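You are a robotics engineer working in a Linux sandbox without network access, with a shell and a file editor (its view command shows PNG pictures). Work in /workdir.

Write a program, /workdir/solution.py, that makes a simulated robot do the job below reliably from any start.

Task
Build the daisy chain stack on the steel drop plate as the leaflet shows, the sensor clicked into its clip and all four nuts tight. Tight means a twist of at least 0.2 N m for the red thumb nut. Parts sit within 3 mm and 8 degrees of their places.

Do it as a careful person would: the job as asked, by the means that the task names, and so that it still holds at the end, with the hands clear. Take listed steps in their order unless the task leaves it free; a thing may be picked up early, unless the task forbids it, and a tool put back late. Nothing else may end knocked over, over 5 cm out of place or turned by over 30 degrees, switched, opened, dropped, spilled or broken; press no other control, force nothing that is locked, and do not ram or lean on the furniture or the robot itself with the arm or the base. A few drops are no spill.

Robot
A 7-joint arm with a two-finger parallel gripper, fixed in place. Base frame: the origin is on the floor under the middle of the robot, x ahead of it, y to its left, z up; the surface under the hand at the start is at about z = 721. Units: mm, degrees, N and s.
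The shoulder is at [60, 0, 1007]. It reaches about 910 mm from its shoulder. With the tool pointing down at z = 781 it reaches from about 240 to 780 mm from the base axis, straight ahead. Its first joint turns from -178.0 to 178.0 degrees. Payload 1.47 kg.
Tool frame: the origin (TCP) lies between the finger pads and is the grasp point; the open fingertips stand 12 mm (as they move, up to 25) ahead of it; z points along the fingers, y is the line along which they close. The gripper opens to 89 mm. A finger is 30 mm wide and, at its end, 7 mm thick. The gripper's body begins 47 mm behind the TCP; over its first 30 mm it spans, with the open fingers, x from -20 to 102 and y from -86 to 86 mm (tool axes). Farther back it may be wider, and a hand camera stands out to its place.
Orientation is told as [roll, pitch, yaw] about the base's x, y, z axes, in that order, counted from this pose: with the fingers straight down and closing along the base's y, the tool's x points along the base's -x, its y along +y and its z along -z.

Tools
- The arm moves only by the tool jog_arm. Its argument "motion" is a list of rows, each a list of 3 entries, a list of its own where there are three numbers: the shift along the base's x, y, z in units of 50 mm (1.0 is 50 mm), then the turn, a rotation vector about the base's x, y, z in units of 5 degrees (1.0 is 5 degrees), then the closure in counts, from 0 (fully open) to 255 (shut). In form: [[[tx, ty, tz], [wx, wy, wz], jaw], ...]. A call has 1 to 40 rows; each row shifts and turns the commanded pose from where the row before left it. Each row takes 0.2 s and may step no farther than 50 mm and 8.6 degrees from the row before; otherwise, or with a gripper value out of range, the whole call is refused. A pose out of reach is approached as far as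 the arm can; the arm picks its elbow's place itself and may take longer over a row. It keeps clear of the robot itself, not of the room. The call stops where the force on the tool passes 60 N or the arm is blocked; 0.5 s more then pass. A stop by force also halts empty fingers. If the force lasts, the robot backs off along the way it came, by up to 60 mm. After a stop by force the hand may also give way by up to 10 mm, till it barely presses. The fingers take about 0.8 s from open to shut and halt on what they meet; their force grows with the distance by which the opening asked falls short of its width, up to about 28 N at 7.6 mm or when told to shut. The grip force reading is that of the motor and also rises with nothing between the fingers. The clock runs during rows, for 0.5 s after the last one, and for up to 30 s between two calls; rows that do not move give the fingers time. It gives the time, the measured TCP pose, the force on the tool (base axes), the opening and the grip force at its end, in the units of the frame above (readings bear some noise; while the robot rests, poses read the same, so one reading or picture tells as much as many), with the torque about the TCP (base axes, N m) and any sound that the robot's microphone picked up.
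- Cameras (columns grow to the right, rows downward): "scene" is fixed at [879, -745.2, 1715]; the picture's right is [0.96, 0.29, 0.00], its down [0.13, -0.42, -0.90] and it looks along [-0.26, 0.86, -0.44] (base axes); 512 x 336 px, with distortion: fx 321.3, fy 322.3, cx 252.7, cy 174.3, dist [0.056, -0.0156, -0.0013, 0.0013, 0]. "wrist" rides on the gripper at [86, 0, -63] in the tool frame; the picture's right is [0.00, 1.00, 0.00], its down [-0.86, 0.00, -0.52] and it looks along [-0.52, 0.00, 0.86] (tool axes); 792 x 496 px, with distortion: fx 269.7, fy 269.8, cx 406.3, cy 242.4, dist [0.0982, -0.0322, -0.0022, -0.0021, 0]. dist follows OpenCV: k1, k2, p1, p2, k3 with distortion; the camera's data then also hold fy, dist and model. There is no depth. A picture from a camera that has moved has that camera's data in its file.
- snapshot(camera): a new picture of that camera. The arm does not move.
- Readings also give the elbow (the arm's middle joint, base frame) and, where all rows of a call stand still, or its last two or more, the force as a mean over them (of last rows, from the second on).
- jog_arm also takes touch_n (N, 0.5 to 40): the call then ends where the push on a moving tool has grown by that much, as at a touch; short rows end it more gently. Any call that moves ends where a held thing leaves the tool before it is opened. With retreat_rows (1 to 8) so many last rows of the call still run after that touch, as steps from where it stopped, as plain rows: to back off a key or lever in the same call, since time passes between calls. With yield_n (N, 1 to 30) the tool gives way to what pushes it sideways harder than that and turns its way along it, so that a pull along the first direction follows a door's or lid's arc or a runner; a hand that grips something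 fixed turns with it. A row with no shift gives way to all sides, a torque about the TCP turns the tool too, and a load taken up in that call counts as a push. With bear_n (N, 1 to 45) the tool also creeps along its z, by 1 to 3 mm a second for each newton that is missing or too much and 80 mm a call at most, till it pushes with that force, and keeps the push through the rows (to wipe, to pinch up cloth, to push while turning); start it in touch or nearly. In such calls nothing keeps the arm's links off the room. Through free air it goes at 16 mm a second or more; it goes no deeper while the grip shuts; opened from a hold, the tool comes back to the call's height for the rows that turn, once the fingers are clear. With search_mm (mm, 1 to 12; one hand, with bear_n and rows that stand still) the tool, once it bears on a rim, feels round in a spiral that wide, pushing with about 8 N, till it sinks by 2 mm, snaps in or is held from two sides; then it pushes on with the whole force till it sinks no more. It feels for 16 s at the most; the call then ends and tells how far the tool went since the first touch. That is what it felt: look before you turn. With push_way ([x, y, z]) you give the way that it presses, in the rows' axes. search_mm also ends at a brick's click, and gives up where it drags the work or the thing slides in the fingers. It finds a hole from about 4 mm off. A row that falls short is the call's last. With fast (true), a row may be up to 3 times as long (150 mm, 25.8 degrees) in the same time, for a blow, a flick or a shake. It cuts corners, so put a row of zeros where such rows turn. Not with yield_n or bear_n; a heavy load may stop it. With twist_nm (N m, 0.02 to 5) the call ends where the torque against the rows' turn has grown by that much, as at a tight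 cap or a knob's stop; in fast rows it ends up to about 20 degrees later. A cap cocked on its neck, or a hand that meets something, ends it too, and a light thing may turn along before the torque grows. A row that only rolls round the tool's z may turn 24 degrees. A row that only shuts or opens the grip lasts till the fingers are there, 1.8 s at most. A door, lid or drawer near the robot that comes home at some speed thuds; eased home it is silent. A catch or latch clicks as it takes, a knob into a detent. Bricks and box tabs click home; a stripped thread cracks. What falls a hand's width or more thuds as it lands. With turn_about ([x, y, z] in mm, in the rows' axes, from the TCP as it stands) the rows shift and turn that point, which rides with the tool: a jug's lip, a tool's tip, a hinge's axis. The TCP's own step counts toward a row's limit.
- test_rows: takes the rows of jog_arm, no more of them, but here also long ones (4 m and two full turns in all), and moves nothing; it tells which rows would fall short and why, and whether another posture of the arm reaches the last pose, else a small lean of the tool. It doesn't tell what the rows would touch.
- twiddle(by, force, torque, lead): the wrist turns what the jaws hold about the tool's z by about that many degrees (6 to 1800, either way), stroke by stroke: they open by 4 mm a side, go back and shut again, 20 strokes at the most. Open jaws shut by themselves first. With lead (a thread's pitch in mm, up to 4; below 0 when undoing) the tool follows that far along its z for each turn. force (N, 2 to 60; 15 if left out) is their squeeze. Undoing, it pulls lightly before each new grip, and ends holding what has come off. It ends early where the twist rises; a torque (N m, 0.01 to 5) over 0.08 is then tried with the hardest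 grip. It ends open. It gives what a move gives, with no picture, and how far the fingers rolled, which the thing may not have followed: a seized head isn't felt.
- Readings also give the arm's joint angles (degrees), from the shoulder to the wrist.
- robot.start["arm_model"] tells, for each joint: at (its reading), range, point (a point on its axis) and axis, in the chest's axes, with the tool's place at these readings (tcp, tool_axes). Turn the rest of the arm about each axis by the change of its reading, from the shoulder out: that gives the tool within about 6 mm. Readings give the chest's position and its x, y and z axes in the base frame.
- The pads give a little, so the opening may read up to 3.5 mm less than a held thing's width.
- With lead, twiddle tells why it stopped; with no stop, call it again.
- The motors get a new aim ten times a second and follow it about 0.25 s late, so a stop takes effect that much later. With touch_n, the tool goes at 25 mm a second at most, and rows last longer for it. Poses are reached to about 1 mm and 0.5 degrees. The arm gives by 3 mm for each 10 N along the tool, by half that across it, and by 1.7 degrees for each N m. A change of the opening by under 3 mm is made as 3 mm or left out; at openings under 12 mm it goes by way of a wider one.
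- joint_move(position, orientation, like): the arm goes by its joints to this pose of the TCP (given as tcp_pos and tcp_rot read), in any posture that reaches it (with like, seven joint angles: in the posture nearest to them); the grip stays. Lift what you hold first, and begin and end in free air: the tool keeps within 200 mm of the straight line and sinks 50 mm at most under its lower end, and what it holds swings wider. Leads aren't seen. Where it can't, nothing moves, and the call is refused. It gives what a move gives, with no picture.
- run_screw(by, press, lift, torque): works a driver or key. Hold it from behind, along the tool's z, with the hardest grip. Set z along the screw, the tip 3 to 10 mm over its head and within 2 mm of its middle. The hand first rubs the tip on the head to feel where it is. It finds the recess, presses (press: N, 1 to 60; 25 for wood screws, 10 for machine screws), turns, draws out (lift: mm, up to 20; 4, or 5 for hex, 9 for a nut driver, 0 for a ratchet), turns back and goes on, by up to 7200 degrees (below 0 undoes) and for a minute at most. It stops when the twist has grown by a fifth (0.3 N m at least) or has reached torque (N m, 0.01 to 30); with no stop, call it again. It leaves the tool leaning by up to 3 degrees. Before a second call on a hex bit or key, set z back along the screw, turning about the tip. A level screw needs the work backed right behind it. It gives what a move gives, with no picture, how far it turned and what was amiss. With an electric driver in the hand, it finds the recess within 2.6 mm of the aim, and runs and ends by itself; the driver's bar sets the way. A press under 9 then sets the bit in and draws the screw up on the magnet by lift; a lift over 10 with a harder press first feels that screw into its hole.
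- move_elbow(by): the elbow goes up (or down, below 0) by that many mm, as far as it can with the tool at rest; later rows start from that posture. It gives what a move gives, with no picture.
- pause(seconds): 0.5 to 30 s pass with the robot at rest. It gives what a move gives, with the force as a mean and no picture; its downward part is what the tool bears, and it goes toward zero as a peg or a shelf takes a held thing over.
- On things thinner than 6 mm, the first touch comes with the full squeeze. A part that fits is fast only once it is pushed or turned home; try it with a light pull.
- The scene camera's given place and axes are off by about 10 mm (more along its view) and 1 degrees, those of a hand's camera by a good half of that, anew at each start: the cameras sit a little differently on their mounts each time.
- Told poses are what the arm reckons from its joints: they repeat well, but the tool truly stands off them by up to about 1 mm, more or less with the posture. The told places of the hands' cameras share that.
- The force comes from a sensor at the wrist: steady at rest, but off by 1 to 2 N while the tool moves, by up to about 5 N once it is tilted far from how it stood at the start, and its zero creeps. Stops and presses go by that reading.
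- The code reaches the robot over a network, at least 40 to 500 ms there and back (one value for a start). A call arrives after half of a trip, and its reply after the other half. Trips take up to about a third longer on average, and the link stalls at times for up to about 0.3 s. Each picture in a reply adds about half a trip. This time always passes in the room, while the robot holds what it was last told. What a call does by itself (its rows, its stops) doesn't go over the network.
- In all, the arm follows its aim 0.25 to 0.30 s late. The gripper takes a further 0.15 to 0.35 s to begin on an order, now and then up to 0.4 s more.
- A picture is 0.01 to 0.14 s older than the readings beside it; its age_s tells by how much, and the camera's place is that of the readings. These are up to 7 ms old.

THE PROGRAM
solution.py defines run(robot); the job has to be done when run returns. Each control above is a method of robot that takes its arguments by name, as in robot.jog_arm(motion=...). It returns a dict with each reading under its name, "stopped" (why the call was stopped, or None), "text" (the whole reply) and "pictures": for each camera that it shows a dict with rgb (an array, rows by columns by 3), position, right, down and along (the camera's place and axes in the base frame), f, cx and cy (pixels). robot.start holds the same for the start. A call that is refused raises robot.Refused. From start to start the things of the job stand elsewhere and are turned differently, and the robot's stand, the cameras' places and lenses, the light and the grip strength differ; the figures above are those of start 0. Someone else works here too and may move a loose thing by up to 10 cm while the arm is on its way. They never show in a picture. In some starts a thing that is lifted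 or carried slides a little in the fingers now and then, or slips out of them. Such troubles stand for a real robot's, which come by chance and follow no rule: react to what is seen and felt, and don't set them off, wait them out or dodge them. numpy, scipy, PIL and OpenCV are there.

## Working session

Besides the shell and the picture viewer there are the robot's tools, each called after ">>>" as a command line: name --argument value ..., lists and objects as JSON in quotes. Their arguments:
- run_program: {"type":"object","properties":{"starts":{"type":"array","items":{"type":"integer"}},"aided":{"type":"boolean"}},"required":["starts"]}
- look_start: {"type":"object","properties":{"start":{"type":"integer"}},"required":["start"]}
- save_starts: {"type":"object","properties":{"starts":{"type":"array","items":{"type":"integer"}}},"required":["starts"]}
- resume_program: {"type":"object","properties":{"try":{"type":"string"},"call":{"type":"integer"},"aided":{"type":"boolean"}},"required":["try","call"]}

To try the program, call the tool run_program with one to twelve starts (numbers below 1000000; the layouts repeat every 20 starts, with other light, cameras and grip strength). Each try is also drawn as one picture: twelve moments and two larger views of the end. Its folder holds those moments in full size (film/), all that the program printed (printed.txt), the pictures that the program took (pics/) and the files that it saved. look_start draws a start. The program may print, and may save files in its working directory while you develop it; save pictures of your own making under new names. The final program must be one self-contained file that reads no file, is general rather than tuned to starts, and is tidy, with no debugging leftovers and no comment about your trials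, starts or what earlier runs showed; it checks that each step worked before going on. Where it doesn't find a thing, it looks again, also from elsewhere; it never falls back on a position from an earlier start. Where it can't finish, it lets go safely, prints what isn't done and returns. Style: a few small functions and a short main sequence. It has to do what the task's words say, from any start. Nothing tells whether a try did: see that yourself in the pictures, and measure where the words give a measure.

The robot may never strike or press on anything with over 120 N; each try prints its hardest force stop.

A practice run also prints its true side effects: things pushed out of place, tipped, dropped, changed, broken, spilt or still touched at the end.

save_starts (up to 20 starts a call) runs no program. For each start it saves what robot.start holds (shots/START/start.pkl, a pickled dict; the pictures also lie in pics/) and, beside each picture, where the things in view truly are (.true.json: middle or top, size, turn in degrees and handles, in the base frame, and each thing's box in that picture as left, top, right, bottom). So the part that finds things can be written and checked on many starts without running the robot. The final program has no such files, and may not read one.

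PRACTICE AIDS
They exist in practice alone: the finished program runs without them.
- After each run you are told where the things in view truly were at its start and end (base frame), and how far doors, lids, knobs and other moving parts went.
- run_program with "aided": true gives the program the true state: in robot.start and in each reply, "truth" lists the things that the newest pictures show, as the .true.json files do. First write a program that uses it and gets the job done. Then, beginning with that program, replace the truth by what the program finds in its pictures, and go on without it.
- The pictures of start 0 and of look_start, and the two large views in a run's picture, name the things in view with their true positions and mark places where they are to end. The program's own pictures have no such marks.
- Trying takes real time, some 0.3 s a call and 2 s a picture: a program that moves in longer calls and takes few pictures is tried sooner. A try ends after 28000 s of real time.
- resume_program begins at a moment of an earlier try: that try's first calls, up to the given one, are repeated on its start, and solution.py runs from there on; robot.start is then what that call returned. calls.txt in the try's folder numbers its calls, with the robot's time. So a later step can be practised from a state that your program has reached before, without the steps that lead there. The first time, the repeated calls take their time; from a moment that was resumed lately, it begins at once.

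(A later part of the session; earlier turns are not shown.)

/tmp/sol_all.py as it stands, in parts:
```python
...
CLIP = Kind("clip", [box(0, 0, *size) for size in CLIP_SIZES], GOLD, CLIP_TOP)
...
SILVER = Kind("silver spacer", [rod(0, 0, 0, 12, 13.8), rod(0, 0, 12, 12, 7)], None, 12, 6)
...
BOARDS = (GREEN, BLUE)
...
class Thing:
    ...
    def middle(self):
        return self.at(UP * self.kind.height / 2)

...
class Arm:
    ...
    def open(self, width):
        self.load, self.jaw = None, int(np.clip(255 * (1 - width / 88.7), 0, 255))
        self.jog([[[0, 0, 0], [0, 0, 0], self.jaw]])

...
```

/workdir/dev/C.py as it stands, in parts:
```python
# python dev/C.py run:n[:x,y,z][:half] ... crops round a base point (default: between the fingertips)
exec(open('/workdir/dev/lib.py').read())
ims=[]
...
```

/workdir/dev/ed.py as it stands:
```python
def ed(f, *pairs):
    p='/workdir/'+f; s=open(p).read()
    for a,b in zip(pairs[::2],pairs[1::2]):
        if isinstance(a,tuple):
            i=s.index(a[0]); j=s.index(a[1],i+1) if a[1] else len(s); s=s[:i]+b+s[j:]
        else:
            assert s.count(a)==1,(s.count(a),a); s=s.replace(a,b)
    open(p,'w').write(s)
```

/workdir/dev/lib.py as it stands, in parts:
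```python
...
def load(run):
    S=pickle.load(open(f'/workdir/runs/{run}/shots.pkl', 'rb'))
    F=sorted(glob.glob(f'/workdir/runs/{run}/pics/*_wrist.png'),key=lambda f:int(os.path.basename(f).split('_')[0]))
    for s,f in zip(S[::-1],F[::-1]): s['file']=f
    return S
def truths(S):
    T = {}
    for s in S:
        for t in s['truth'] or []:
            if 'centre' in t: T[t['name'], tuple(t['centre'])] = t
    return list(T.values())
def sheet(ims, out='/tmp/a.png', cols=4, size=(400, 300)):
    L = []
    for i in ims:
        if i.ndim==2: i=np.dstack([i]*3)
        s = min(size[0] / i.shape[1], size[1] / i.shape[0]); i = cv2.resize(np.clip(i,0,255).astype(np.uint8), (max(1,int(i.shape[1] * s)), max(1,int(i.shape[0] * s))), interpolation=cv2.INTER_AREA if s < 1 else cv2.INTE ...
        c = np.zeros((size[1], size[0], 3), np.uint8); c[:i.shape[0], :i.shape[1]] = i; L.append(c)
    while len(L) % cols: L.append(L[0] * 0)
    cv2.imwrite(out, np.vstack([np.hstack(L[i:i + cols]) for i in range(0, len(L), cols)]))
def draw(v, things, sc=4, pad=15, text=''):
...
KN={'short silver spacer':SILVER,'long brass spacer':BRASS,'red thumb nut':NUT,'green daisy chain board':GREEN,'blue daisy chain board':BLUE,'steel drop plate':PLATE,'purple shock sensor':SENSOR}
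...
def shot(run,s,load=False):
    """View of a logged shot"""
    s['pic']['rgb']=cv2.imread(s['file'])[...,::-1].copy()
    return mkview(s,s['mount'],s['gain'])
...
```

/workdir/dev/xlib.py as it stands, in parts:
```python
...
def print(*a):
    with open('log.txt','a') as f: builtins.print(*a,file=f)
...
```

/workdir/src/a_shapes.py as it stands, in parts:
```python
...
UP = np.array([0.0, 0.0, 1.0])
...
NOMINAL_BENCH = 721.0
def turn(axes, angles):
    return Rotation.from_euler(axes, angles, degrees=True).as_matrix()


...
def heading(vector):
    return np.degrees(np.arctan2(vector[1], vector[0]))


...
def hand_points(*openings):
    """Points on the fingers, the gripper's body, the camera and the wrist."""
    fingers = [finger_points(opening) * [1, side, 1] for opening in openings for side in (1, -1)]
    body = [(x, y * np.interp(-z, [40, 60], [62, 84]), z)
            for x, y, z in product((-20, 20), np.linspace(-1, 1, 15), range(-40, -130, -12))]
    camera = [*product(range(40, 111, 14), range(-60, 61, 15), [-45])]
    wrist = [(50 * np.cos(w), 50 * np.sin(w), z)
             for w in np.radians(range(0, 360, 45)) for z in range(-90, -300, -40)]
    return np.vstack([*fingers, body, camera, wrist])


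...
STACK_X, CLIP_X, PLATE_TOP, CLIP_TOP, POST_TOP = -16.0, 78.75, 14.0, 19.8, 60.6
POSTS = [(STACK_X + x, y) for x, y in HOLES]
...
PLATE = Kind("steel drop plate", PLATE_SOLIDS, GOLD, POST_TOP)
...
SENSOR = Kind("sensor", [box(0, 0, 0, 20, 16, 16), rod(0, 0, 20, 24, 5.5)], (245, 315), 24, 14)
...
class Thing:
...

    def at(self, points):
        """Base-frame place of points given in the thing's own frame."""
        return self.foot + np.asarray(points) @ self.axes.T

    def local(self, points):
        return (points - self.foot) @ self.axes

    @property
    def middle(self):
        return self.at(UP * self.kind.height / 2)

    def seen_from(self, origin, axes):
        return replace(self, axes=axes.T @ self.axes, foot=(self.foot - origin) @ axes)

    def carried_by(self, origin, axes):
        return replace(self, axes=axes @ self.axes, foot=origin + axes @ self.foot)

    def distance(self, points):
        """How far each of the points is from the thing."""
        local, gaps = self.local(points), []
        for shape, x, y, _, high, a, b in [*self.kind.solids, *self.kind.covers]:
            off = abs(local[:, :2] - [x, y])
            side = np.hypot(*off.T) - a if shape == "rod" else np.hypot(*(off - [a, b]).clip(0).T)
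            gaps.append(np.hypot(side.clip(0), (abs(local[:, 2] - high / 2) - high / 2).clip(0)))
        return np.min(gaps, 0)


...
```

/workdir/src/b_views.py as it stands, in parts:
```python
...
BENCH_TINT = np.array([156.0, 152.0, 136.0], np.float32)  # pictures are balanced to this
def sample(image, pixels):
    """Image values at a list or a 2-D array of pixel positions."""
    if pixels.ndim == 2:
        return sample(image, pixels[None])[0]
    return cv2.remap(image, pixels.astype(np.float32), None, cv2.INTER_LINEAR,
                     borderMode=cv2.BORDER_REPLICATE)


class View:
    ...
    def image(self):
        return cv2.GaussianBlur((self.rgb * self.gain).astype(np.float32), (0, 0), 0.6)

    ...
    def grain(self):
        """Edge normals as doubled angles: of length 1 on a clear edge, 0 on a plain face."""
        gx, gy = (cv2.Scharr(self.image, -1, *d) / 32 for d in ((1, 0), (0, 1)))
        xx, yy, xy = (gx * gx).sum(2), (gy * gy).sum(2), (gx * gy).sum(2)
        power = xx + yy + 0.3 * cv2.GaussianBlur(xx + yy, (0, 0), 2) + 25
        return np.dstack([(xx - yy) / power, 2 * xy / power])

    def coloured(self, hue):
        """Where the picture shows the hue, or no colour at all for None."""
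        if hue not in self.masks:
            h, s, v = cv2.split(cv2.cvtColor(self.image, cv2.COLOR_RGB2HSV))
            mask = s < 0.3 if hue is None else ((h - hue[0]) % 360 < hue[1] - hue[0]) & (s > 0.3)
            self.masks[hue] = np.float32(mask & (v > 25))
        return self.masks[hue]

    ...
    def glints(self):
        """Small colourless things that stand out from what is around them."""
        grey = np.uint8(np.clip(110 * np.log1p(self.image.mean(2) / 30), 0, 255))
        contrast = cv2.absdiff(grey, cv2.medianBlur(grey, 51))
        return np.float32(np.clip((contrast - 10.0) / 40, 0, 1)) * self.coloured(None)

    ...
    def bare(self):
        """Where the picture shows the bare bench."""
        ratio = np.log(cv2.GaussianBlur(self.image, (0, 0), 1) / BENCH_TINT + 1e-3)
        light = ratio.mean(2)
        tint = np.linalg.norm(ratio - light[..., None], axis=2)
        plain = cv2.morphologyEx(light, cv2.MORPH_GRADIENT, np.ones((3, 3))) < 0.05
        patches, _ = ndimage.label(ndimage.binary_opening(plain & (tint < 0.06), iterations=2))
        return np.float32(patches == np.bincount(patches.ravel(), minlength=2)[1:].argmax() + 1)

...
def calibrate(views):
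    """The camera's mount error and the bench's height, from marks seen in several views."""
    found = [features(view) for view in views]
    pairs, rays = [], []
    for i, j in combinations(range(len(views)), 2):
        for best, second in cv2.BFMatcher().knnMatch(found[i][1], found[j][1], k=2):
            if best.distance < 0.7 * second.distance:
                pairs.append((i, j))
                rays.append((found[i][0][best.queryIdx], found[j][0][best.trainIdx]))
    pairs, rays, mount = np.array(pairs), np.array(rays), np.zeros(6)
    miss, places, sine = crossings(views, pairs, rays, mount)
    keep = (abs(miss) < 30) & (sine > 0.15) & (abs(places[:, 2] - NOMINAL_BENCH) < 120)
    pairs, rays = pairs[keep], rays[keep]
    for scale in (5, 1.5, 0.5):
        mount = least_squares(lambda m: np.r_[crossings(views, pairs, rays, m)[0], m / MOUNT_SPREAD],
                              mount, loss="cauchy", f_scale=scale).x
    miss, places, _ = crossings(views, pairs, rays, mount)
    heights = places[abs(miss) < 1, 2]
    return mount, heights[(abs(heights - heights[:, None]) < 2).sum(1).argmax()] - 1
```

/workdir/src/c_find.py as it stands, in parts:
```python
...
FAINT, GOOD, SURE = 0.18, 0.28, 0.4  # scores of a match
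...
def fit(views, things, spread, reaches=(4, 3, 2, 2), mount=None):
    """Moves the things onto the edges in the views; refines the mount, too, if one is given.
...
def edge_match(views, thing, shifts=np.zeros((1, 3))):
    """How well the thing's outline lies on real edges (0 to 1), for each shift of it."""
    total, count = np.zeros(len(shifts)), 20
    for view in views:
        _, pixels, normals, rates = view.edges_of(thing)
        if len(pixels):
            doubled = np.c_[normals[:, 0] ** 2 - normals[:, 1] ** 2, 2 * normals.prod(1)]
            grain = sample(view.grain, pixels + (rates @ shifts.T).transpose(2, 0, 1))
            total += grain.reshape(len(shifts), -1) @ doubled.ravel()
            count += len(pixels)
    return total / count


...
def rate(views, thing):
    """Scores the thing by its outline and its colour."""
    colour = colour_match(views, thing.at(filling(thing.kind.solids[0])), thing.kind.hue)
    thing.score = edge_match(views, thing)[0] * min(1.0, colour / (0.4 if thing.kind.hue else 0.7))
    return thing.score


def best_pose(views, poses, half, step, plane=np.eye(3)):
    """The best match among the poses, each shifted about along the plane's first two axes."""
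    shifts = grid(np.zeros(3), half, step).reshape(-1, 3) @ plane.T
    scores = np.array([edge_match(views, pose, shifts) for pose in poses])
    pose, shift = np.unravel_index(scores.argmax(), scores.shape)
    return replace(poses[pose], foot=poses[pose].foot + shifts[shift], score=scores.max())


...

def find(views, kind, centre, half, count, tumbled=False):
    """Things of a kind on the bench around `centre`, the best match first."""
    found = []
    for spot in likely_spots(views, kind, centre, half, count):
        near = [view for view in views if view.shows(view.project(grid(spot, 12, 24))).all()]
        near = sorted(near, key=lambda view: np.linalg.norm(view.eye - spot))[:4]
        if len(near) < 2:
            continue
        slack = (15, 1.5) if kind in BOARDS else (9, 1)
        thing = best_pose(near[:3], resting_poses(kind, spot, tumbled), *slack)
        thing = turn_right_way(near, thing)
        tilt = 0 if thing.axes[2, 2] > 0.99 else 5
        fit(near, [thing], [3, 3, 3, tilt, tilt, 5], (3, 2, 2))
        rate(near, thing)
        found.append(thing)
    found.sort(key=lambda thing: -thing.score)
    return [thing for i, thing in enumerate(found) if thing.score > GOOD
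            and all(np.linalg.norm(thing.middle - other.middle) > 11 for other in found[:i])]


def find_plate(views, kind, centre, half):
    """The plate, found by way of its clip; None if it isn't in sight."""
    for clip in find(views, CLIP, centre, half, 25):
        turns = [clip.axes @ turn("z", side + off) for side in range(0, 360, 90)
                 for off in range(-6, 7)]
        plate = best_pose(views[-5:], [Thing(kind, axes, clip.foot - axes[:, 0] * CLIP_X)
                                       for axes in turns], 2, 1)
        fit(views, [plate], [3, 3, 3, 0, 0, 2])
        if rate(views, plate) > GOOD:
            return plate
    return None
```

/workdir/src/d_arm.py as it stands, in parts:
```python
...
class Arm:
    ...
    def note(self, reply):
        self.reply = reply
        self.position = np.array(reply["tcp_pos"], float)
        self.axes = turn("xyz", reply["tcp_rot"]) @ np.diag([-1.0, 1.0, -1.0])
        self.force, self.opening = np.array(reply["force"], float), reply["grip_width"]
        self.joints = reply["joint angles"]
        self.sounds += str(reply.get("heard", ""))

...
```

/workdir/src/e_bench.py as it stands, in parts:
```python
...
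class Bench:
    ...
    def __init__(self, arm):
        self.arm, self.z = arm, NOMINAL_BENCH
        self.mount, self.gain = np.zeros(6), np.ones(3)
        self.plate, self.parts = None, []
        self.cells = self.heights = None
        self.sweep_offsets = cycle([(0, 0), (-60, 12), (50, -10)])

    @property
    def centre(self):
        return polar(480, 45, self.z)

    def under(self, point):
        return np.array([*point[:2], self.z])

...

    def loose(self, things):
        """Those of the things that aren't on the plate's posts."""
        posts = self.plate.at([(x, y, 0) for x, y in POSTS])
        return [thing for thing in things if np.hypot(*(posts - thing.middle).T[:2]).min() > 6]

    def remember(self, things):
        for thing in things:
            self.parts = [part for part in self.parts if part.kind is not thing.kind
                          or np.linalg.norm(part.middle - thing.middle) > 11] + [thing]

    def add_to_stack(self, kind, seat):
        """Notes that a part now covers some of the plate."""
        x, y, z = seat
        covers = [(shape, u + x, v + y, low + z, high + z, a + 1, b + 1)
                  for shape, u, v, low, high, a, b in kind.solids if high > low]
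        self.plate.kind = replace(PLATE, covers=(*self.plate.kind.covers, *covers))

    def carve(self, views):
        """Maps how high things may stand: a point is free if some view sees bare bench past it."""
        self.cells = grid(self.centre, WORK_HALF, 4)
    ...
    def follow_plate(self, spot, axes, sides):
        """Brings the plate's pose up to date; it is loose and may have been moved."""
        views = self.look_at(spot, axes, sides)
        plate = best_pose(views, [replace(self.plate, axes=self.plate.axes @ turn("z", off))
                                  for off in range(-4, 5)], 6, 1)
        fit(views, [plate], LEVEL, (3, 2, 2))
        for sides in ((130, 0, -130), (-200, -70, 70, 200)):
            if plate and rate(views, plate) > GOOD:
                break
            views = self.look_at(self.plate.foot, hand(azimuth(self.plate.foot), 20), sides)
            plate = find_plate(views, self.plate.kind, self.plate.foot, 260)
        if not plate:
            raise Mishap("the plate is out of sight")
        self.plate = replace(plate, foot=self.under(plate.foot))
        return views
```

```bash
cd /workdir; cp -r src /tmp/src_011; cat > /tmp/e1.py <<'E'
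exec(open('/workdir/dev/ed.py').read())
ed('src/a_shapes.py',
'''             for w in np.radians(range(0, 360, 45)) for z in range(-90, -300, -40)]''',
'''             for w in np.radians(range(0, 360, 15)) for z in range(-80, -260, -13)]''')
ed('src/b_views.py',
'''    return cv2.remap(image, pixels.astype(np.float32), None, cv2.INTER_LINEAR,
                     borderMode=cv2.BORDER_REPLICATE)''',
'''    return np.float32(cv2.remap(image, np.float32(pixels), None, cv2.INTER_LINEAR,
                                borderMode=cv2.BORDER_REPLICATE))''',
'''        return cv2.GaussianBlur((self.rgb * self.gain).astype(np.float32), (0, 0), 0.6)''',
'''        return np.int16(cv2.GaussianBlur(self.rgb * self.gain, (0, 0), 0.6) + 0.5)''',
'''"""Edge normals as doubled angles: of length 1 on a clear edge, 0 on a plain face."""
        gx, gy = (cv2.Scharr(self.image, -1, *d) / 32 for d in ((1, 0), (0, 1)))''',
'''"""Edge normals as doubled angles: 1000 long on a clear edge, 0 on a plain face."""
        gx, gy = (cv2.Scharr(self.image, cv2.CV_32F, *d) / 32 for d in ((1, 0), (0, 1)))''',
'''        return np.dstack([(xx - yy) / power, 2 * xy / power])''',
'''        return np.int16(1000 * np.dstack([(xx - yy) / power, 2 * xy / power]))''',
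'cv2.cvtColor(self.image, cv2.COLOR_RGB2HSV)','cv2.cvtColor(np.float32(self.image), cv2.COLOR_RGB2HSV)',
'np.float32(mask & (v > 25))','np.uint8(mask & (v > 25))',
'''        return np.float32(np.clip((contrast - 10.0) / 40, 0, 1)) * self.coloured(None)''',
'''        return (contrast.clip(10, 50) - 10) * self.coloured(None)''',
'''cv2.GaussianBlur(self.image, (0, 0), 1) / BENCH_TINT''','''cv2.GaussianBlur(self.image / BENCH_TINT, (0, 0), 1)''',
'return np.float32(patches ==','return np.uint8(patches ==',
('    heights = places[abs(miss) < 1, 2]',None),
'''    places = places[abs(miss) < 1]

    def area(level):
        return len(np.unique(places[abs(places[:, 2] - level) < 2, :2] // 25, axis=0))

    return mount, max(NOMINAL_BENCH + np.arange(-18, 16.0), key=area) - 1


''')
ed('src/c_find.py',
'''@ doubled.ravel()''','''@ doubled.ravel() / 1000''',
)
E
python /tmp/e1.py; tail -c 200 src/b_views.py | cat -A | tail -5; head -3 src/c_find.py; grep -n "0.005" src/*.py
```

```text
        return len(np.unique(places[abs(places[:, 2] - level) < 2, :2] // 25, axis=0))$
$
    return mount, max(NOMINAL_BENCH + np.arange(-18, 16.0), key=area) - 1$
$
$
# ---------------------------------------------------------------- matching models to pictures

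FAINT, GOOD, SURE = 0.18, 0.28, 0.4  # scores of a match
src/c_find.py:119:    peaks = (blob == ndimage.maximum_filter(blob, 7)) & (blob > 0.005)
```

```bash
cd /workdir; cat > /tmp/e2.py <<'E'
exec(open('/workdir/dev/ed.py').read())
ed('src/c_find.py',
'''        tilt = 0 if thing.axes[2, 2] > 0.99 else 5
        fit(near, [thing], [3, 3, 3, tilt, tilt, 5], (3, 2, 2))''',
'''        rise = 3 * (kind is CLIP or kind in BOARDS)
        fit(near, [thing], [3, 3, rise, 0, 0, 5], (3, 2, 2))''')
E
python /tmp/e2.py; cat > /tmp/s7.py <<'E'
exec(open('/workdir/dev/lib.py').read())
GOOD=.2
rows=[]
for run in sys.argv[2:]:
    S=load(run); T=[]
    i=0; k=0
    while i<len(S)-1:
        if 'locate.look_at' in S[i]['name'] and 'locate.look_at' in S[i+1]['name']:
            k+=1
            if k<=14:
                V=[shot(run,S[i]),shot(run,S[i+1])]; spot=np.mean([S[i]['r']['tcp_pos'],S[i+1]['r']['tcp_pos']],0); spot[2]=S[i]['z']
                T=truths(S[i:i+2])
                for t in find(V,SILVER,spot,150,12,tumbled=True):
                    d=[(np.linalg.norm(t.middle-u['centre']),u['name']) for u in T]; d=min(d)
                    rows.append((run,S[i]['n'],t.score,t.axes[2,2]>.9,d,round(t.middle[2]-spot[2]),np.linalg.norm(t.middle-spot),draw(V[0],[t],pad=22)))
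                for s in S[i:i+2]: del s['pic']['rgb']
            i+=1
        i+=1
pickle.dump(rows,open(sys.argv[1],'wb'))
E
(time python /tmp/s7.py /tmp/r1.pkl 011_start27 011_start28 011_start29 009_start20) 2>&1 | grep -v "^$\|user\|sys" & python /tmp/s7.py /tmp/r2.pkl 011_start41 011_start42 011_start30 011_start25; wait
cat > /tmp/s8.py <<'E'
exec(open('/workdir/dev/lib.py').read())
R=pickle.load(open('/tmp/r1.pkl','rb'))+pickle.load(open('/tmp/r2.pkl','rb'))
ok=lambda r:'silver' in r[4][1] and r[4][0]<8
print('true near',np.sort([r[2] for r in R if ok(r) and r[6]<40]))
print('err near',np.sort([r[4][0] for r in R if ok(r) and r[6]<40]))
print('true far',np.sort([r[2] for r in R if ok(r) and 40<r[6]<150]))
print('err far',np.sort([r[4][0] for r in R if ok(r) and 40<r[6]<150]))
F=sorted([r for r in R if not ok(r) and r[2]>.27],key=lambda r:-r[2]); print(len(F))
for r in F[:40]: cv2.putText(r[-1],'%.2f %s %d'%(r[2],'U' if r[3] else 'L',r[5]),(2,25),0,.9,(0,0,255),2)
sheet([r[-1] for r in F[:40]],cols=8,size=(180,170))
E
python /tmp/s8.py
```

```text
real	0m45.044s
true near [0.36 0.44 0.46 0.46 0.47 0.48 0.48 0.49 0.5  0.51 0.51 0.51 0.52 0.52 0.53 0.53 0.53 0.53 0.56 0.56 0.56 0.57 0.57 0.57 0.58 0.58 0.63]
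err near [0.22 0.39 0.39 0.42 0.47 0.56 0.59 0.63 0.66 0.72 0.78 0.85 0.85 0.96 1.1  1.12 1.17 1.19 1.24 1.31 1.36 1.39 1.4  1.52 1.52 1.97 2.  ]
true far [0.37 0.41 0.42 0.43 0.45 0.46 0.46 0.47 0.49 0.51 0.52 0.52 0.54 0.54 0.55 0.55 0.57 0.58 0.59 0.59]
err far [0.21 0.29 0.35 0.35 0.52 0.54 0.57 0.72 0.74 0.75 0.77 0.79 0.93 1.   1.08 1.22 1.22 2.19 2.49 7.17]
167
```

View /tmp/a.png

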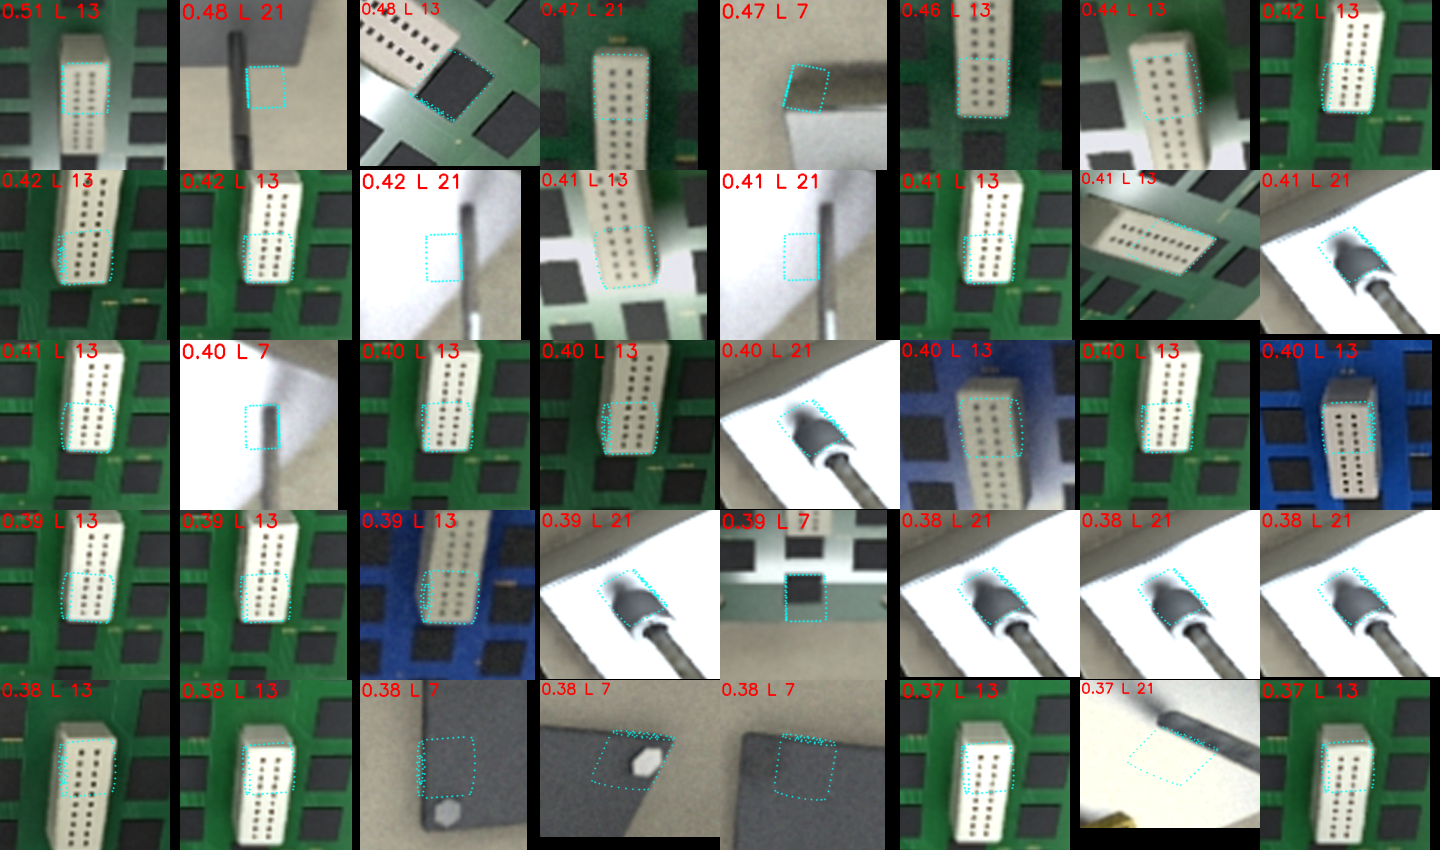

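```bash
cd /workdir; cat > /tmp/s9.py <<'E'
exec(open('/workdir/dev/lib.py').read())
from collections import Counter
C=Counter()
for f in sorted(glob.glob('shots/*/pics/*.true.json')):
    T=json.load(open(f)); T=T if isinstance(T,list) else T.get('things',T)
    for t in T:
        if t['name'] in KN:
            C[t['name'],t.get('tilt')]+=1
            if t.get('tilt') and 'sensor' not in t['name']: print(f,t)
print(C)
R=pickle.load(open('/tmp/r1.pkl','rb'))+pickle.load(open('/tmp/r2.pkl','rb'))
ok=lambda r:'silver' in r[4][1] and r[4][0]<8
print([(r[0],r[1],round(float(r[2]),2),r[4],r[5]) for r in R if not ok(r) and r[3] and r[2]>.25])
print([(r[0],r[1],round(float(r[2]),2),r[4],r[5]) for r in R if ok(r) and (not r[3] or r[2]<.4)])
E
python /tmp/s9.py | cut -c1-1500
```

```text
shots/103/pics/000_scene.true.json {'name': 'short silver spacer', 'centre': [439.0, 235.0, 725.0], 'size': [14.0, 14.0, 12.0], 'yaw': 90.0, 'tilt': 1, 'foot_top_z': [719.0, 731.0]}
shots/103/pics/000_scene.true.json {'name': 'red thumb nut', 'centre': [507.0, 391.0, 727.0], 'size': [25.0, 25.0, 15.0], 'yaw': 71.0, 'tilt': 4, 'foot_top_z': [718.0, 735.0]}
shots/103/pics/000_wrist.true.json {'name': 'short silver spacer', 'centre': [439.0, 235.0, 725.0], 'size': [14.0, 14.0, 12.0], 'yaw': 90.0, 'tilt': 1, 'foot_top_z': [719.0, 731.0], 'box': [417, 231, 428, 245]}
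shots/103/pics/000_wrist.true.json {'name': 'red thumb nut', 'centre': [507.0, 391.0, 727.0], 'size': [25.0, 25.0, 15.0], 'yaw': 71.0, 'tilt': 4, 'foot_top_z': [718.0, 735.0], 'box': [525, 273, 547, 292]}
shots/110/pics/000_scene.true.json {'name': 'red thumb nut', 'centre': [467.0, 284.0, 720.0], 'size': [25.0, 25.0, 15.0], 'yaw': -14.0, 'tilt': 3, 'foot_top_z': [711.0, 728.0], 'box': [294, 170, 301, 177]}
shots/110/pics/000_wrist.true.json {'name': 'red thumb nut', 'centre': [467.0, 284.0, 720.0], 'size': [25.0, 25.0, 15.0], 'yaw': -14.0, 'tilt': 3, 'foot_top_z': [711.0, 728.0], 'box': [525, 158, 549, 180]}
shots/112/pics/000_scene.true.json {'name': 'red thumb nut', 'centre': [416.0, 285.0, 740.0], 'size': [25.0, 25.0, 15.0], 'yaw': 112.0, 'tilt': 4, 'foot_top_z': [732.0, 749.0], 'box': [224, 281, 230, 286]}
shots/112/pics/000_wrist.true.json {'name': 'red thumb nut', 'centre': [416.0, 285.0, 740.0], 'size': [25.0, 25.0, 15.0], 'yaw': 112.0, 'tilt': 4, 'foot_top_z': [732.0, 749.0], 'box': [400, 163, 419, 183]}
shots/114/pics/000_scene.true.json {'name': 'red thumb nut', 'centre': [696.0, 352.0, 724.0], 'size': [25.0, 25.0, 15.0], 'yaw': -44.0, 'tilt': 90, 'foot_top_z': [709.0, 739.0], 'box': [287, 253, 292, 260]}
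shots/114/pics/000_wrist.true.json {'name': 'red thumb nut', 'centre': [696.0, 352.0, 724.0], 'size': [25.0, 25.0, 15.0], 'yaw': -44.0, 'tilt': 90, 'foot_top_z': [709.0, 739.0], 'box': [427, 381, 437, 395]}
shots/119/pics/000_scene.true.json {'name': 'red thumb nut', 'centre': [378.0, 374.0, 740.0], 'size': [25.0, 25.0, 15.0], 'yaw': 96.0, 'tilt': 4, 'foot_top_z': [731.0, 748.0], 'box': [145, 295, 152, 301]}
shots/119/pics/000_wrist.true.json {'name': 'red thumb nut', 'centre': [378.0, 374.0, 740.0], 'size': [25.0, 25.0, 15.0], 'yaw': 96.0, 'tilt': 4, 'foot_top_z': [731.0, 748.0], 'box': [328, 261, 346, 277]}
shots/12/pics/000_scene.true.json {'name': 'red thumb nut', 'centre': [416.0, 285.0, 740.0], 'size': [25.0, 25.0, 15.0], 'yaw': 112.0, 'tilt': 4, 'foot_top_z': [732.0, 749.0], 'box': [389, 264, 399, 272]}
shots/12/pics/000_wrist.true.json {'name': 'red thumb nut', 'centre': [416.0, 285.0, 740.0], 'size': [25.0, 25.0, 15.0], 'yaw': 112.0, 'tilt': 4, 'foot_top_z': [732.0, 749.0], 'box': [323, 218, 342, 236]}
shots/14/pics/000_scene.true.json {'name': 'red thumb nut', 'centre': [688.0, 343.0, 722.0], 'size': [25.0, 25.0, 15.0], 'yaw': -34.0, 'tilt': 41, 'foot_top_z': [706.0, 739.0], 'box': [297, 246, 304, 252]}
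shots/14/pics/000_wrist.true.json {'name': 'red thumb nut', 'centre': [688.0, 343.0, 722.0], 'size': [25.0, 25.0, 15.0], 'yaw': -34.0, 'tilt': 41, 'foot_top_z': [706.0, 739.0], 'box': [362, 418, 374, 430]}
shots/19/pics/000_scene.true.json {'name': 'red thumb nut', 'centre': [379.0, 374.0, 740.0], 'size': [25.0, 25.0, 15.0], 'yaw': 97.0, 'tilt': 4, 'foot_top_z': [731.0, 748.0]}
shots/19/pics/000_wrist.true.json {'name': 'red thumb nut', 'centre': [379.0, 374.0, 740.0], 'size': [25.0, 25.0, 15.0], 'yaw': 97.0, 'tilt': 4, 'foot_top_z': [731.0, 748.0], 'box': [372, 190, 390, 209]}
shots/3/pics/000_scene.true.json {'name': 'short silver spacer', 'centre': [439.0, 235.0, 725.0], 'size': [14.0, 14.0, 12.0], 'yaw': 90.0, 'tilt': 1, 'foot_top_z': [719.0, 731.0], 'box': [260, 297, 264, 303]}
shots/3/pics/000_scene.true.json {'name': 'red thumb nut', 'centre': [508.0, 391.0, 727.0], 'size': [25.0, 25.0, 15.0], 'yaw': 71.0, 'tilt': 4, 'foot_top_z': [718.0, 735.0], 'box': [284, 271, 292, 277]}
shots/3/pics/000_wrist.true.json {'name': 'short silver spacer', 'centre': [439.0, 235.0, 725.0], 'size': [14.0, 14.0, 12.0], 'yaw': 90.0, 'tilt': 1, 'foot_top_z': [719.0, 731.0]}
shots/3/pics/000_wrist.true.json {'name': 'red thumb nut', 'centre': [508.0, 391.0, 727.0], 'size': [25.0, 25.0, 15.0], 'yaw': 71.0, 'tilt': 4, 'foot_top_z': [718.0, 735.0], 'box': [336, 379, 351, 394]}
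Counter({('long brass spacer', 0): 308, ('red thumb nut', 0): 298, ('short silver spacer', 0): 282, ('green daisy chain board', 0): 80, ('blue daisy chain board', 0): 78, ('purple shock sensor', 90): 74, ('steel drop plate', 0): 54, ('red thumb nut', 4): 12, ('short silver spacer', 1): 4, ('red thumb nut', 3): 2, ('red thumb nut', 90): 2, ('red thumb nut', 41): 2})
[('011_start42', 85, 0.36, (np.float64(9.57804502226787), 'short silver spacer'), 12), ('011_start30', 177, 0.25, (np.float64(11.515514732810582), 'green daisy chain board'), 12)]
[('011_start27', 271, 0.41, (np.float64(7.479582081588664), 'short silver spacer'), 13), ('011_start28', 359, 0.24, (np.float64(7.155216982882938), 'short silver spacer'), 13), ('011_start29', 277, 0.48, (np.float64(0.8235095305759047), 'short silver spacer'), 7), ('011_start29', 412, 0.36, (np.float64(2.0010070728363876), 'short silver spacer'), 6), ('009_start20', 236, 0.41, (np.float64(7.17107476675414), 'short silver spacer'), 13), ('011_start41', 179, 0.37, (np.float64(2.4947339988761206), 'short silver spacer'), 20)]
```

```bash
cd /workdir; cat > /tmp/s9.py <<'E'
exec(open('/workdir/dev/lib.py').read())
R=pickle.load(open('/tmp/r1.pkl','rb'))+pickle.load(open('/tmp/r2.pkl','rb'))
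F=[r for r in R if 'silver' in r[4][1] and r[4][0]<10 and (not r[3] or r[2]<.42) and r[5]<18]
print([(r[0],r[1],round(r[6])) for r in F])
sheet([r[-1] for r in F],cols=6,size=(240,240))
E
python /tmp/s9.py
```

```text
[('011_start27', 271, 194), ('011_start28', 359, 175), ('011_start29', 277, 171), ('011_start29', 412, 6), ('011_start29', 537, 173), ('009_start20', 236, 137), ('011_start42', 85, 167)]
```

View /tmp/a.png

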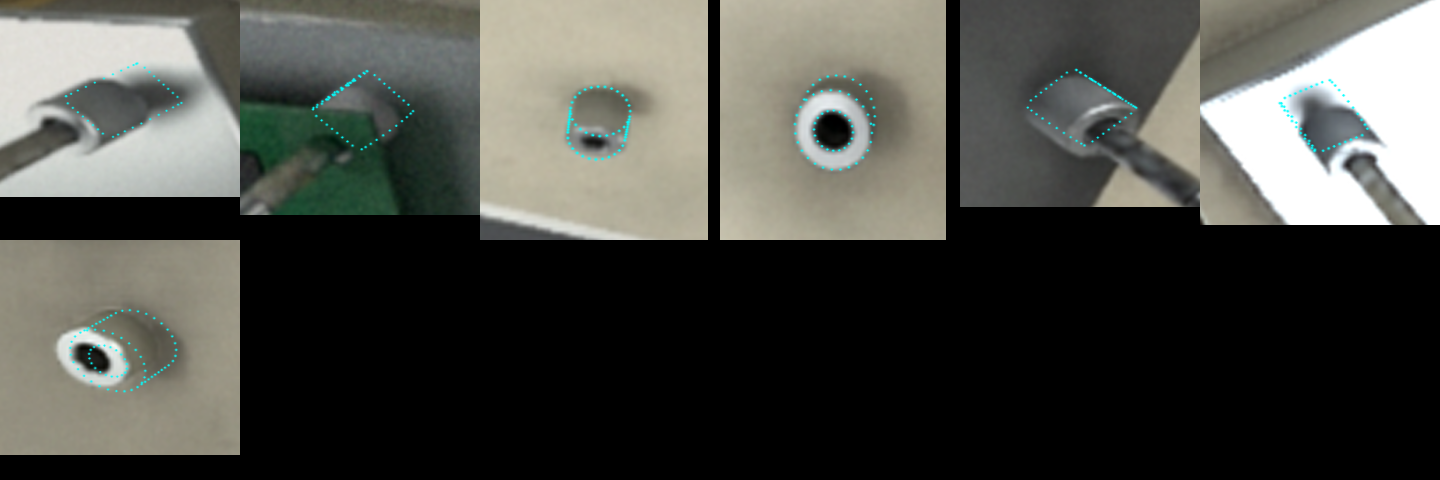

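```bash
cd /workdir; for r in 011_start42 011_start41 011_start28; do echo == $r; grep "click_in\|feel_way_in" runs/$r/log.txt | awk '/click_in/{c=1} c&&/feel_way/{exit} {print}' | sed -E "s/put_on\.|click_in\.|\.move|'|,//g; s/ +/ /g; s/\{[^}]*\}//; s/Tz.*J7 [-0-9]+//" | cut -c1-150; done
```

```text
== 011_start42
104 210 feel_way_in.feel  [500.3 245.1 778.1] [0.0 -0.2 -136.7] F [0.4 -0.1 0.4]  foot [79.2 0.2 16.92] STOP stopped in row 8: touch
105 211 press_till_snap.feel  [500.3 245.2 778.1] [0.0 -0.2 -136.8] F [-2.0 -2.9 6.7]  foot [79.13 0.27 16.92] 
106 213 press_till_snap.feel  [500.3 245.2 778.1] [0.0 -0.2 -136.8] F [-4.9 -4.1 13.1]  foot [79.13 0.27 16.92] 
107 215 press_till_snap.feel  [500.3 245.0 776.7] [0.0 -0.1 -136.8] F [-6.4 -5.1 16.4]  foot [79.27 0.2 15.52] 
108 217 press_till_snap.feel  [500.2 245.0 773.8] [0.1 -0.2 -137.0] F [-6.4 -4.9 16.7]  foot [79.27 0.07 12.62] 
109 219 press_till_snap.feel  [501.1 245.4 770.5] [-0.1 -0.1 -137.0] F [-2.3 -3.5 14.6]  foot [79.44 1.06 9.32] HEARD snap 
110 221 press_till_snap.feel  [501.1 245.4 770.5] [-0.1 0.0 -137.0] F [3.6 0.6 2.0]  foot [79.43 1.12 9.32] 
== 011_start41
84 128 feel_way_in.feel  [455.7 398.3 764.2] [0.1 0.1 -131.7] F [-0.3 -0.1 0.2]  foot [78.26 -0.29 17.43] STOP stopped in row 8: touch
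85 130 press_till_snap.feel  [455.6 398.3 764.2] [0.2 0.1 -131.7] F [-2.5 -2.3 6.1]  foot [78.24 -0.35 17.43] 
86 131 press_till_snap.feel  [455.6 398.3 764.1] [0.2 0.1 -131.7] F [-4.8 -4.6 11.6]  foot [78.24 -0.35 17.33] 
87 132 press_till_snap.feel  [456.1 398.3 763.6] [0.1 0.2 -131.7] F [-6.8 -6.6 16.4]  foot [78.55 0.04 16.83] 
88 134 press_till_snap.feel  [456.7 399.1 761.1] [0.1 0.2 -131.7] F [-6.3 -6.2 17.2]  foot [78.46 1.04 14.33] 
89 135 press_till_snap.feel  [457.3 399.9 758.2] [0.1 0.4 -131.6] F [-5.0 -5.2 17.6]  foot [78.37 2.15 11.43] 
90 137 press_till_snap.feel  [457.5 400.0 757.2] [0.1 0.4 -131.7] F [-5.1 -5.8 20.4]  foot [78.46 2.36 10.43] 
91 138 press_till_snap.feel  [457.5 400.0 757.2] [0.1 0.3 -131.7] F [-7.2 -7.8 26.0]  foot [78.46 2.3 10.43] 
92 139 press_till_snap.feel  [457.6 400.0 757.2] [0.1 0.2 -131.7] F [-8.4 -9.1 29.6]  foot [78.53 2.31 10.43] 
93 140 press_till_snap.feel  [457.6 400.0 757.1] [0.1 0.2 -131.7] F [-9.0 -9.8 31.5]  foot [78.53 2.31 10.33] 
94 141 press_till_snap.feel  [457.6 400.1 757.1] [0.1 0.1 -131.7] F [-10.4 -11.2 35.2]  foot [78.46 2.32 10.33] 
95 142 press_till_snap.feel  [457.6 400.1 757.1] [0.1 0.1 -131.7] F [-11.1 -11.8 37.0]  foot [78.46 2.32 10.33] 
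96 143 press_till_snap.feel  [457.6 400.1 757.1] [0.1 0.1 -131.7] F [-12.8 -13.4 40.8]  foot [78.46 2.32 10.33] 
97 144 press_till_snap.feel  [457.6 400.1 757.1] [0.1 0.1 -131.7] F [-14.2 -14.8 44.3]  foot [78.46 2.32 10.33] 
98 145 press_till_snap.feel  [457.7 400.1 757.1] [0.1 0.1 -131.7] F [-15.0 -15.5 46.3]  foot [78.54 2.39 10.33] 
99 147 press_till_snap.feel  [457.6 400.0 757.2] [0.1 0.3 -131.7] F [0.3 -0.5 7.5]  foot [78.53 2.37 10.43] 
100 148 open [457.3 399.8 757.1] [0.1 0.0 -131.6] F [0.4 -0.1 -0.1]  
101 149 move [456.2 398.5 774.0] [0.1 0.1 -131.7] F [0.5 -0.1 0.0]  
102 150 open [456.2 398.6 774.0] [0.1 0.0 -131.6] F [0.4 -0.1 -0.2]  
103 151 move [455.0 397.9 778.0] [0.1 0.0 -131.6] F [0.4 0.3 0.0]  
104 153 feel  [455.8 398.2 773.1] [0.1 0.0 -131.6] F [0.7 0.1 0.8]  STOP stopped in row 7: touch
105 154 press_till_snap.feel  [456.2 398.7 772.8] [0.1 0.1 -131.6] F [-0.4 -1.0 5.1]  
106 156 press_till_snap.feel  [456.6 399.0 772.8] [0.2 0.2 -131.7] F [-1.3 -2.7 10.3]  
107 157 press_till_snap.feel  [456.9 399.1 771.7] [0.1 0.2 -131.6] F [-3.0 -2.9 13.4]  HEARD snap 
108 158 press_till_snap.feel  [456.6 398.9 771.9] [0.1 0.3 -131.6] F [1.2 0.7 4.4]  
== 011_start28
111 198 feel_way_in.feel  [319.3 405.0 764.3] [-0.3 -0.1 -128.7] F [0.1 -0.6 0.5]  foot [78.81 -0.46 16.65] 
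112 200 press_till_snap.feel  [319.4 405.1 761.9] [-0.3 -0.1 -128.7] F [0.0 -0.5 2.3]  foot [78.82 -0.32 14.25] 
113 202 press_till_snap.feel  [319.4 404.6 760.6] [-0.2 -0.1 -128.7] F [-1.8 -3.2 7.8]  foot [79.19 -0.72 12.95] HEARD snap 
114 203 press_till_snap.feel  [319.4 404.5 760.6] [-0.3 -0.1 -128.7] F [0.2 0.1 0.3]  foot [79.19 -0.79 12.95] 
```

```bash
cd /workdir; cat > /tmp/e3.py <<'E'
exec(open('/workdir/dev/ed.py').read())
ed('src/c_find.py',
'FAINT, GOOD, SURE = 0.18, 0.28, 0.4  # scores of a match','FAINT, FAIR, GOOD, SURE = 0.18, 0.23, 0.28, 0.4  # scores of a match',
'''        rate(near, thing)
        found.append(thing)
    found.sort(key=lambda thing: -thing.score)
    return [thing for i, thing in enumerate(found) if thing.score > GOOD
            and all(np.linalg.norm(thing.middle - other.middle) > 11 for other in found[:i])]
''','''        if rate(near, thing) > GOOD:
            plain = kind is SILVER and not thing.upright  # a grey oblong, easily mistaken
            found.append(replace(thing, score=thing.score * (0.7 if plain else 1)))
    return distinct(found)
''',
'def find(views','''def distinct(things):
    """The best match of each place, the best one first."""
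    things = sorted(things, key=lambda thing: -thing.score)
    return [thing for i, thing in enumerate(things) if not any(map(thing.same_as, things[:i]))]


def find(views''',
('def find_plate',None),'''def find_plate(views, kind, centre, half):
    """The plate, found by way of its clip or the sensor in it; None if it isn't in sight."""
    for marker, level in ((CLIP, 0), (SENSOR, PLATE_TOP)):
        for found in find(views, marker, centre + UP * level, half, 25 if marker is CLIP else 3):
            foot = np.array([*found.middle[:2], centre[2] if level else found.foot[2]])
            turns = [turn("z", heading(found.axes[:, 1]) + side + off)
                     for side in range(0, 360, 90) for off in range(-6, 7)]
            poses = [Thing(kind, axes, foot - axes[:, 0] * CLIP_X) for axes in turns]
            plate = best_pose(views[-5:], poses, 2, 1)
            fit(views, [plate], [3, 3, 3, 0, 0, 2])
            if edge_match(views, plate)[0] > FAIR:
                return plate
    return None


''')
ed('src/a_shapes.py',
'''    def seen_from(''','''    @property
    def upright(self):
        return self.axes[2, 2] > 0.97

    def same_as(self, other):
        return self.kind is other.kind and np.linalg.norm(self.middle - other.middle) < 11

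    def seen_from(''')
ed('src/d_arm.py',
'''        self.joints = reply["joint angles"]
''','''        self.joints, self.twist = reply["joint angles"], reply["torque"][2]
''')
ed('src/e_bench.py',
'''        self.plate, self.parts = None, []
''','''        self.plate, self.parts = None, []
        self.duds = []  # parts that couldn't be gripped, each with the hand's axes
        self.deck = PLATE_TOP  # height of the stack's top face
''',
('    def loose(','    def add_to_stack'),'''    def loose(self, things):
        """Those of the things that aren't on the posts or just features of a board."""
        posts = self.plate.at([(x, y, 0) for x, y in POSTS])
        boards = [part for part in self.parts if part.kind in BOARDS]
        kept = []
        for thing in things:
            on_post = np.hypot(*(posts - thing.middle).T[:2]).min() < 8
            doubts = sum(thing.same_as(dud) for dud, _ in self.duds)
            if thing.kind is SILVER:
                doubts += 3 * any(board.distance(self.under(thing.middle)) < 4 for board in boards)
            if not on_post:
                kept.append(replace(thing, score=thing.score * 0.85 ** doubts))
        return distinct(thing for thing in kept if thing.score > FAIR)

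    def remember(self, things):
        for thing in things:
            self.parts = [part for part in self.parts if not part.same_as(thing)] + [thing]

''',
'''        self.plate.kind = replace(PLATE, covers=(*self.plate.kind.covers, *covers))
''','''        self.plate.kind = replace(PLATE, covers=(*self.plate.kind.covers, *covers))
        if kind in BOARDS:
            self.deck = z + kind.solids[0][4]
''',
'''            if plate and rate(views, plate) > GOOD:''','''            if plate and edge_match(views, plate)[0] > FAIR:''',
)
ed('src/a_shapes.py',
'local, gaps = self.local(points), []','local, gaps = self.local(np.atleast_2d(points)), []')
E
python /tmp/e3.py
```

```text
(no output)
```

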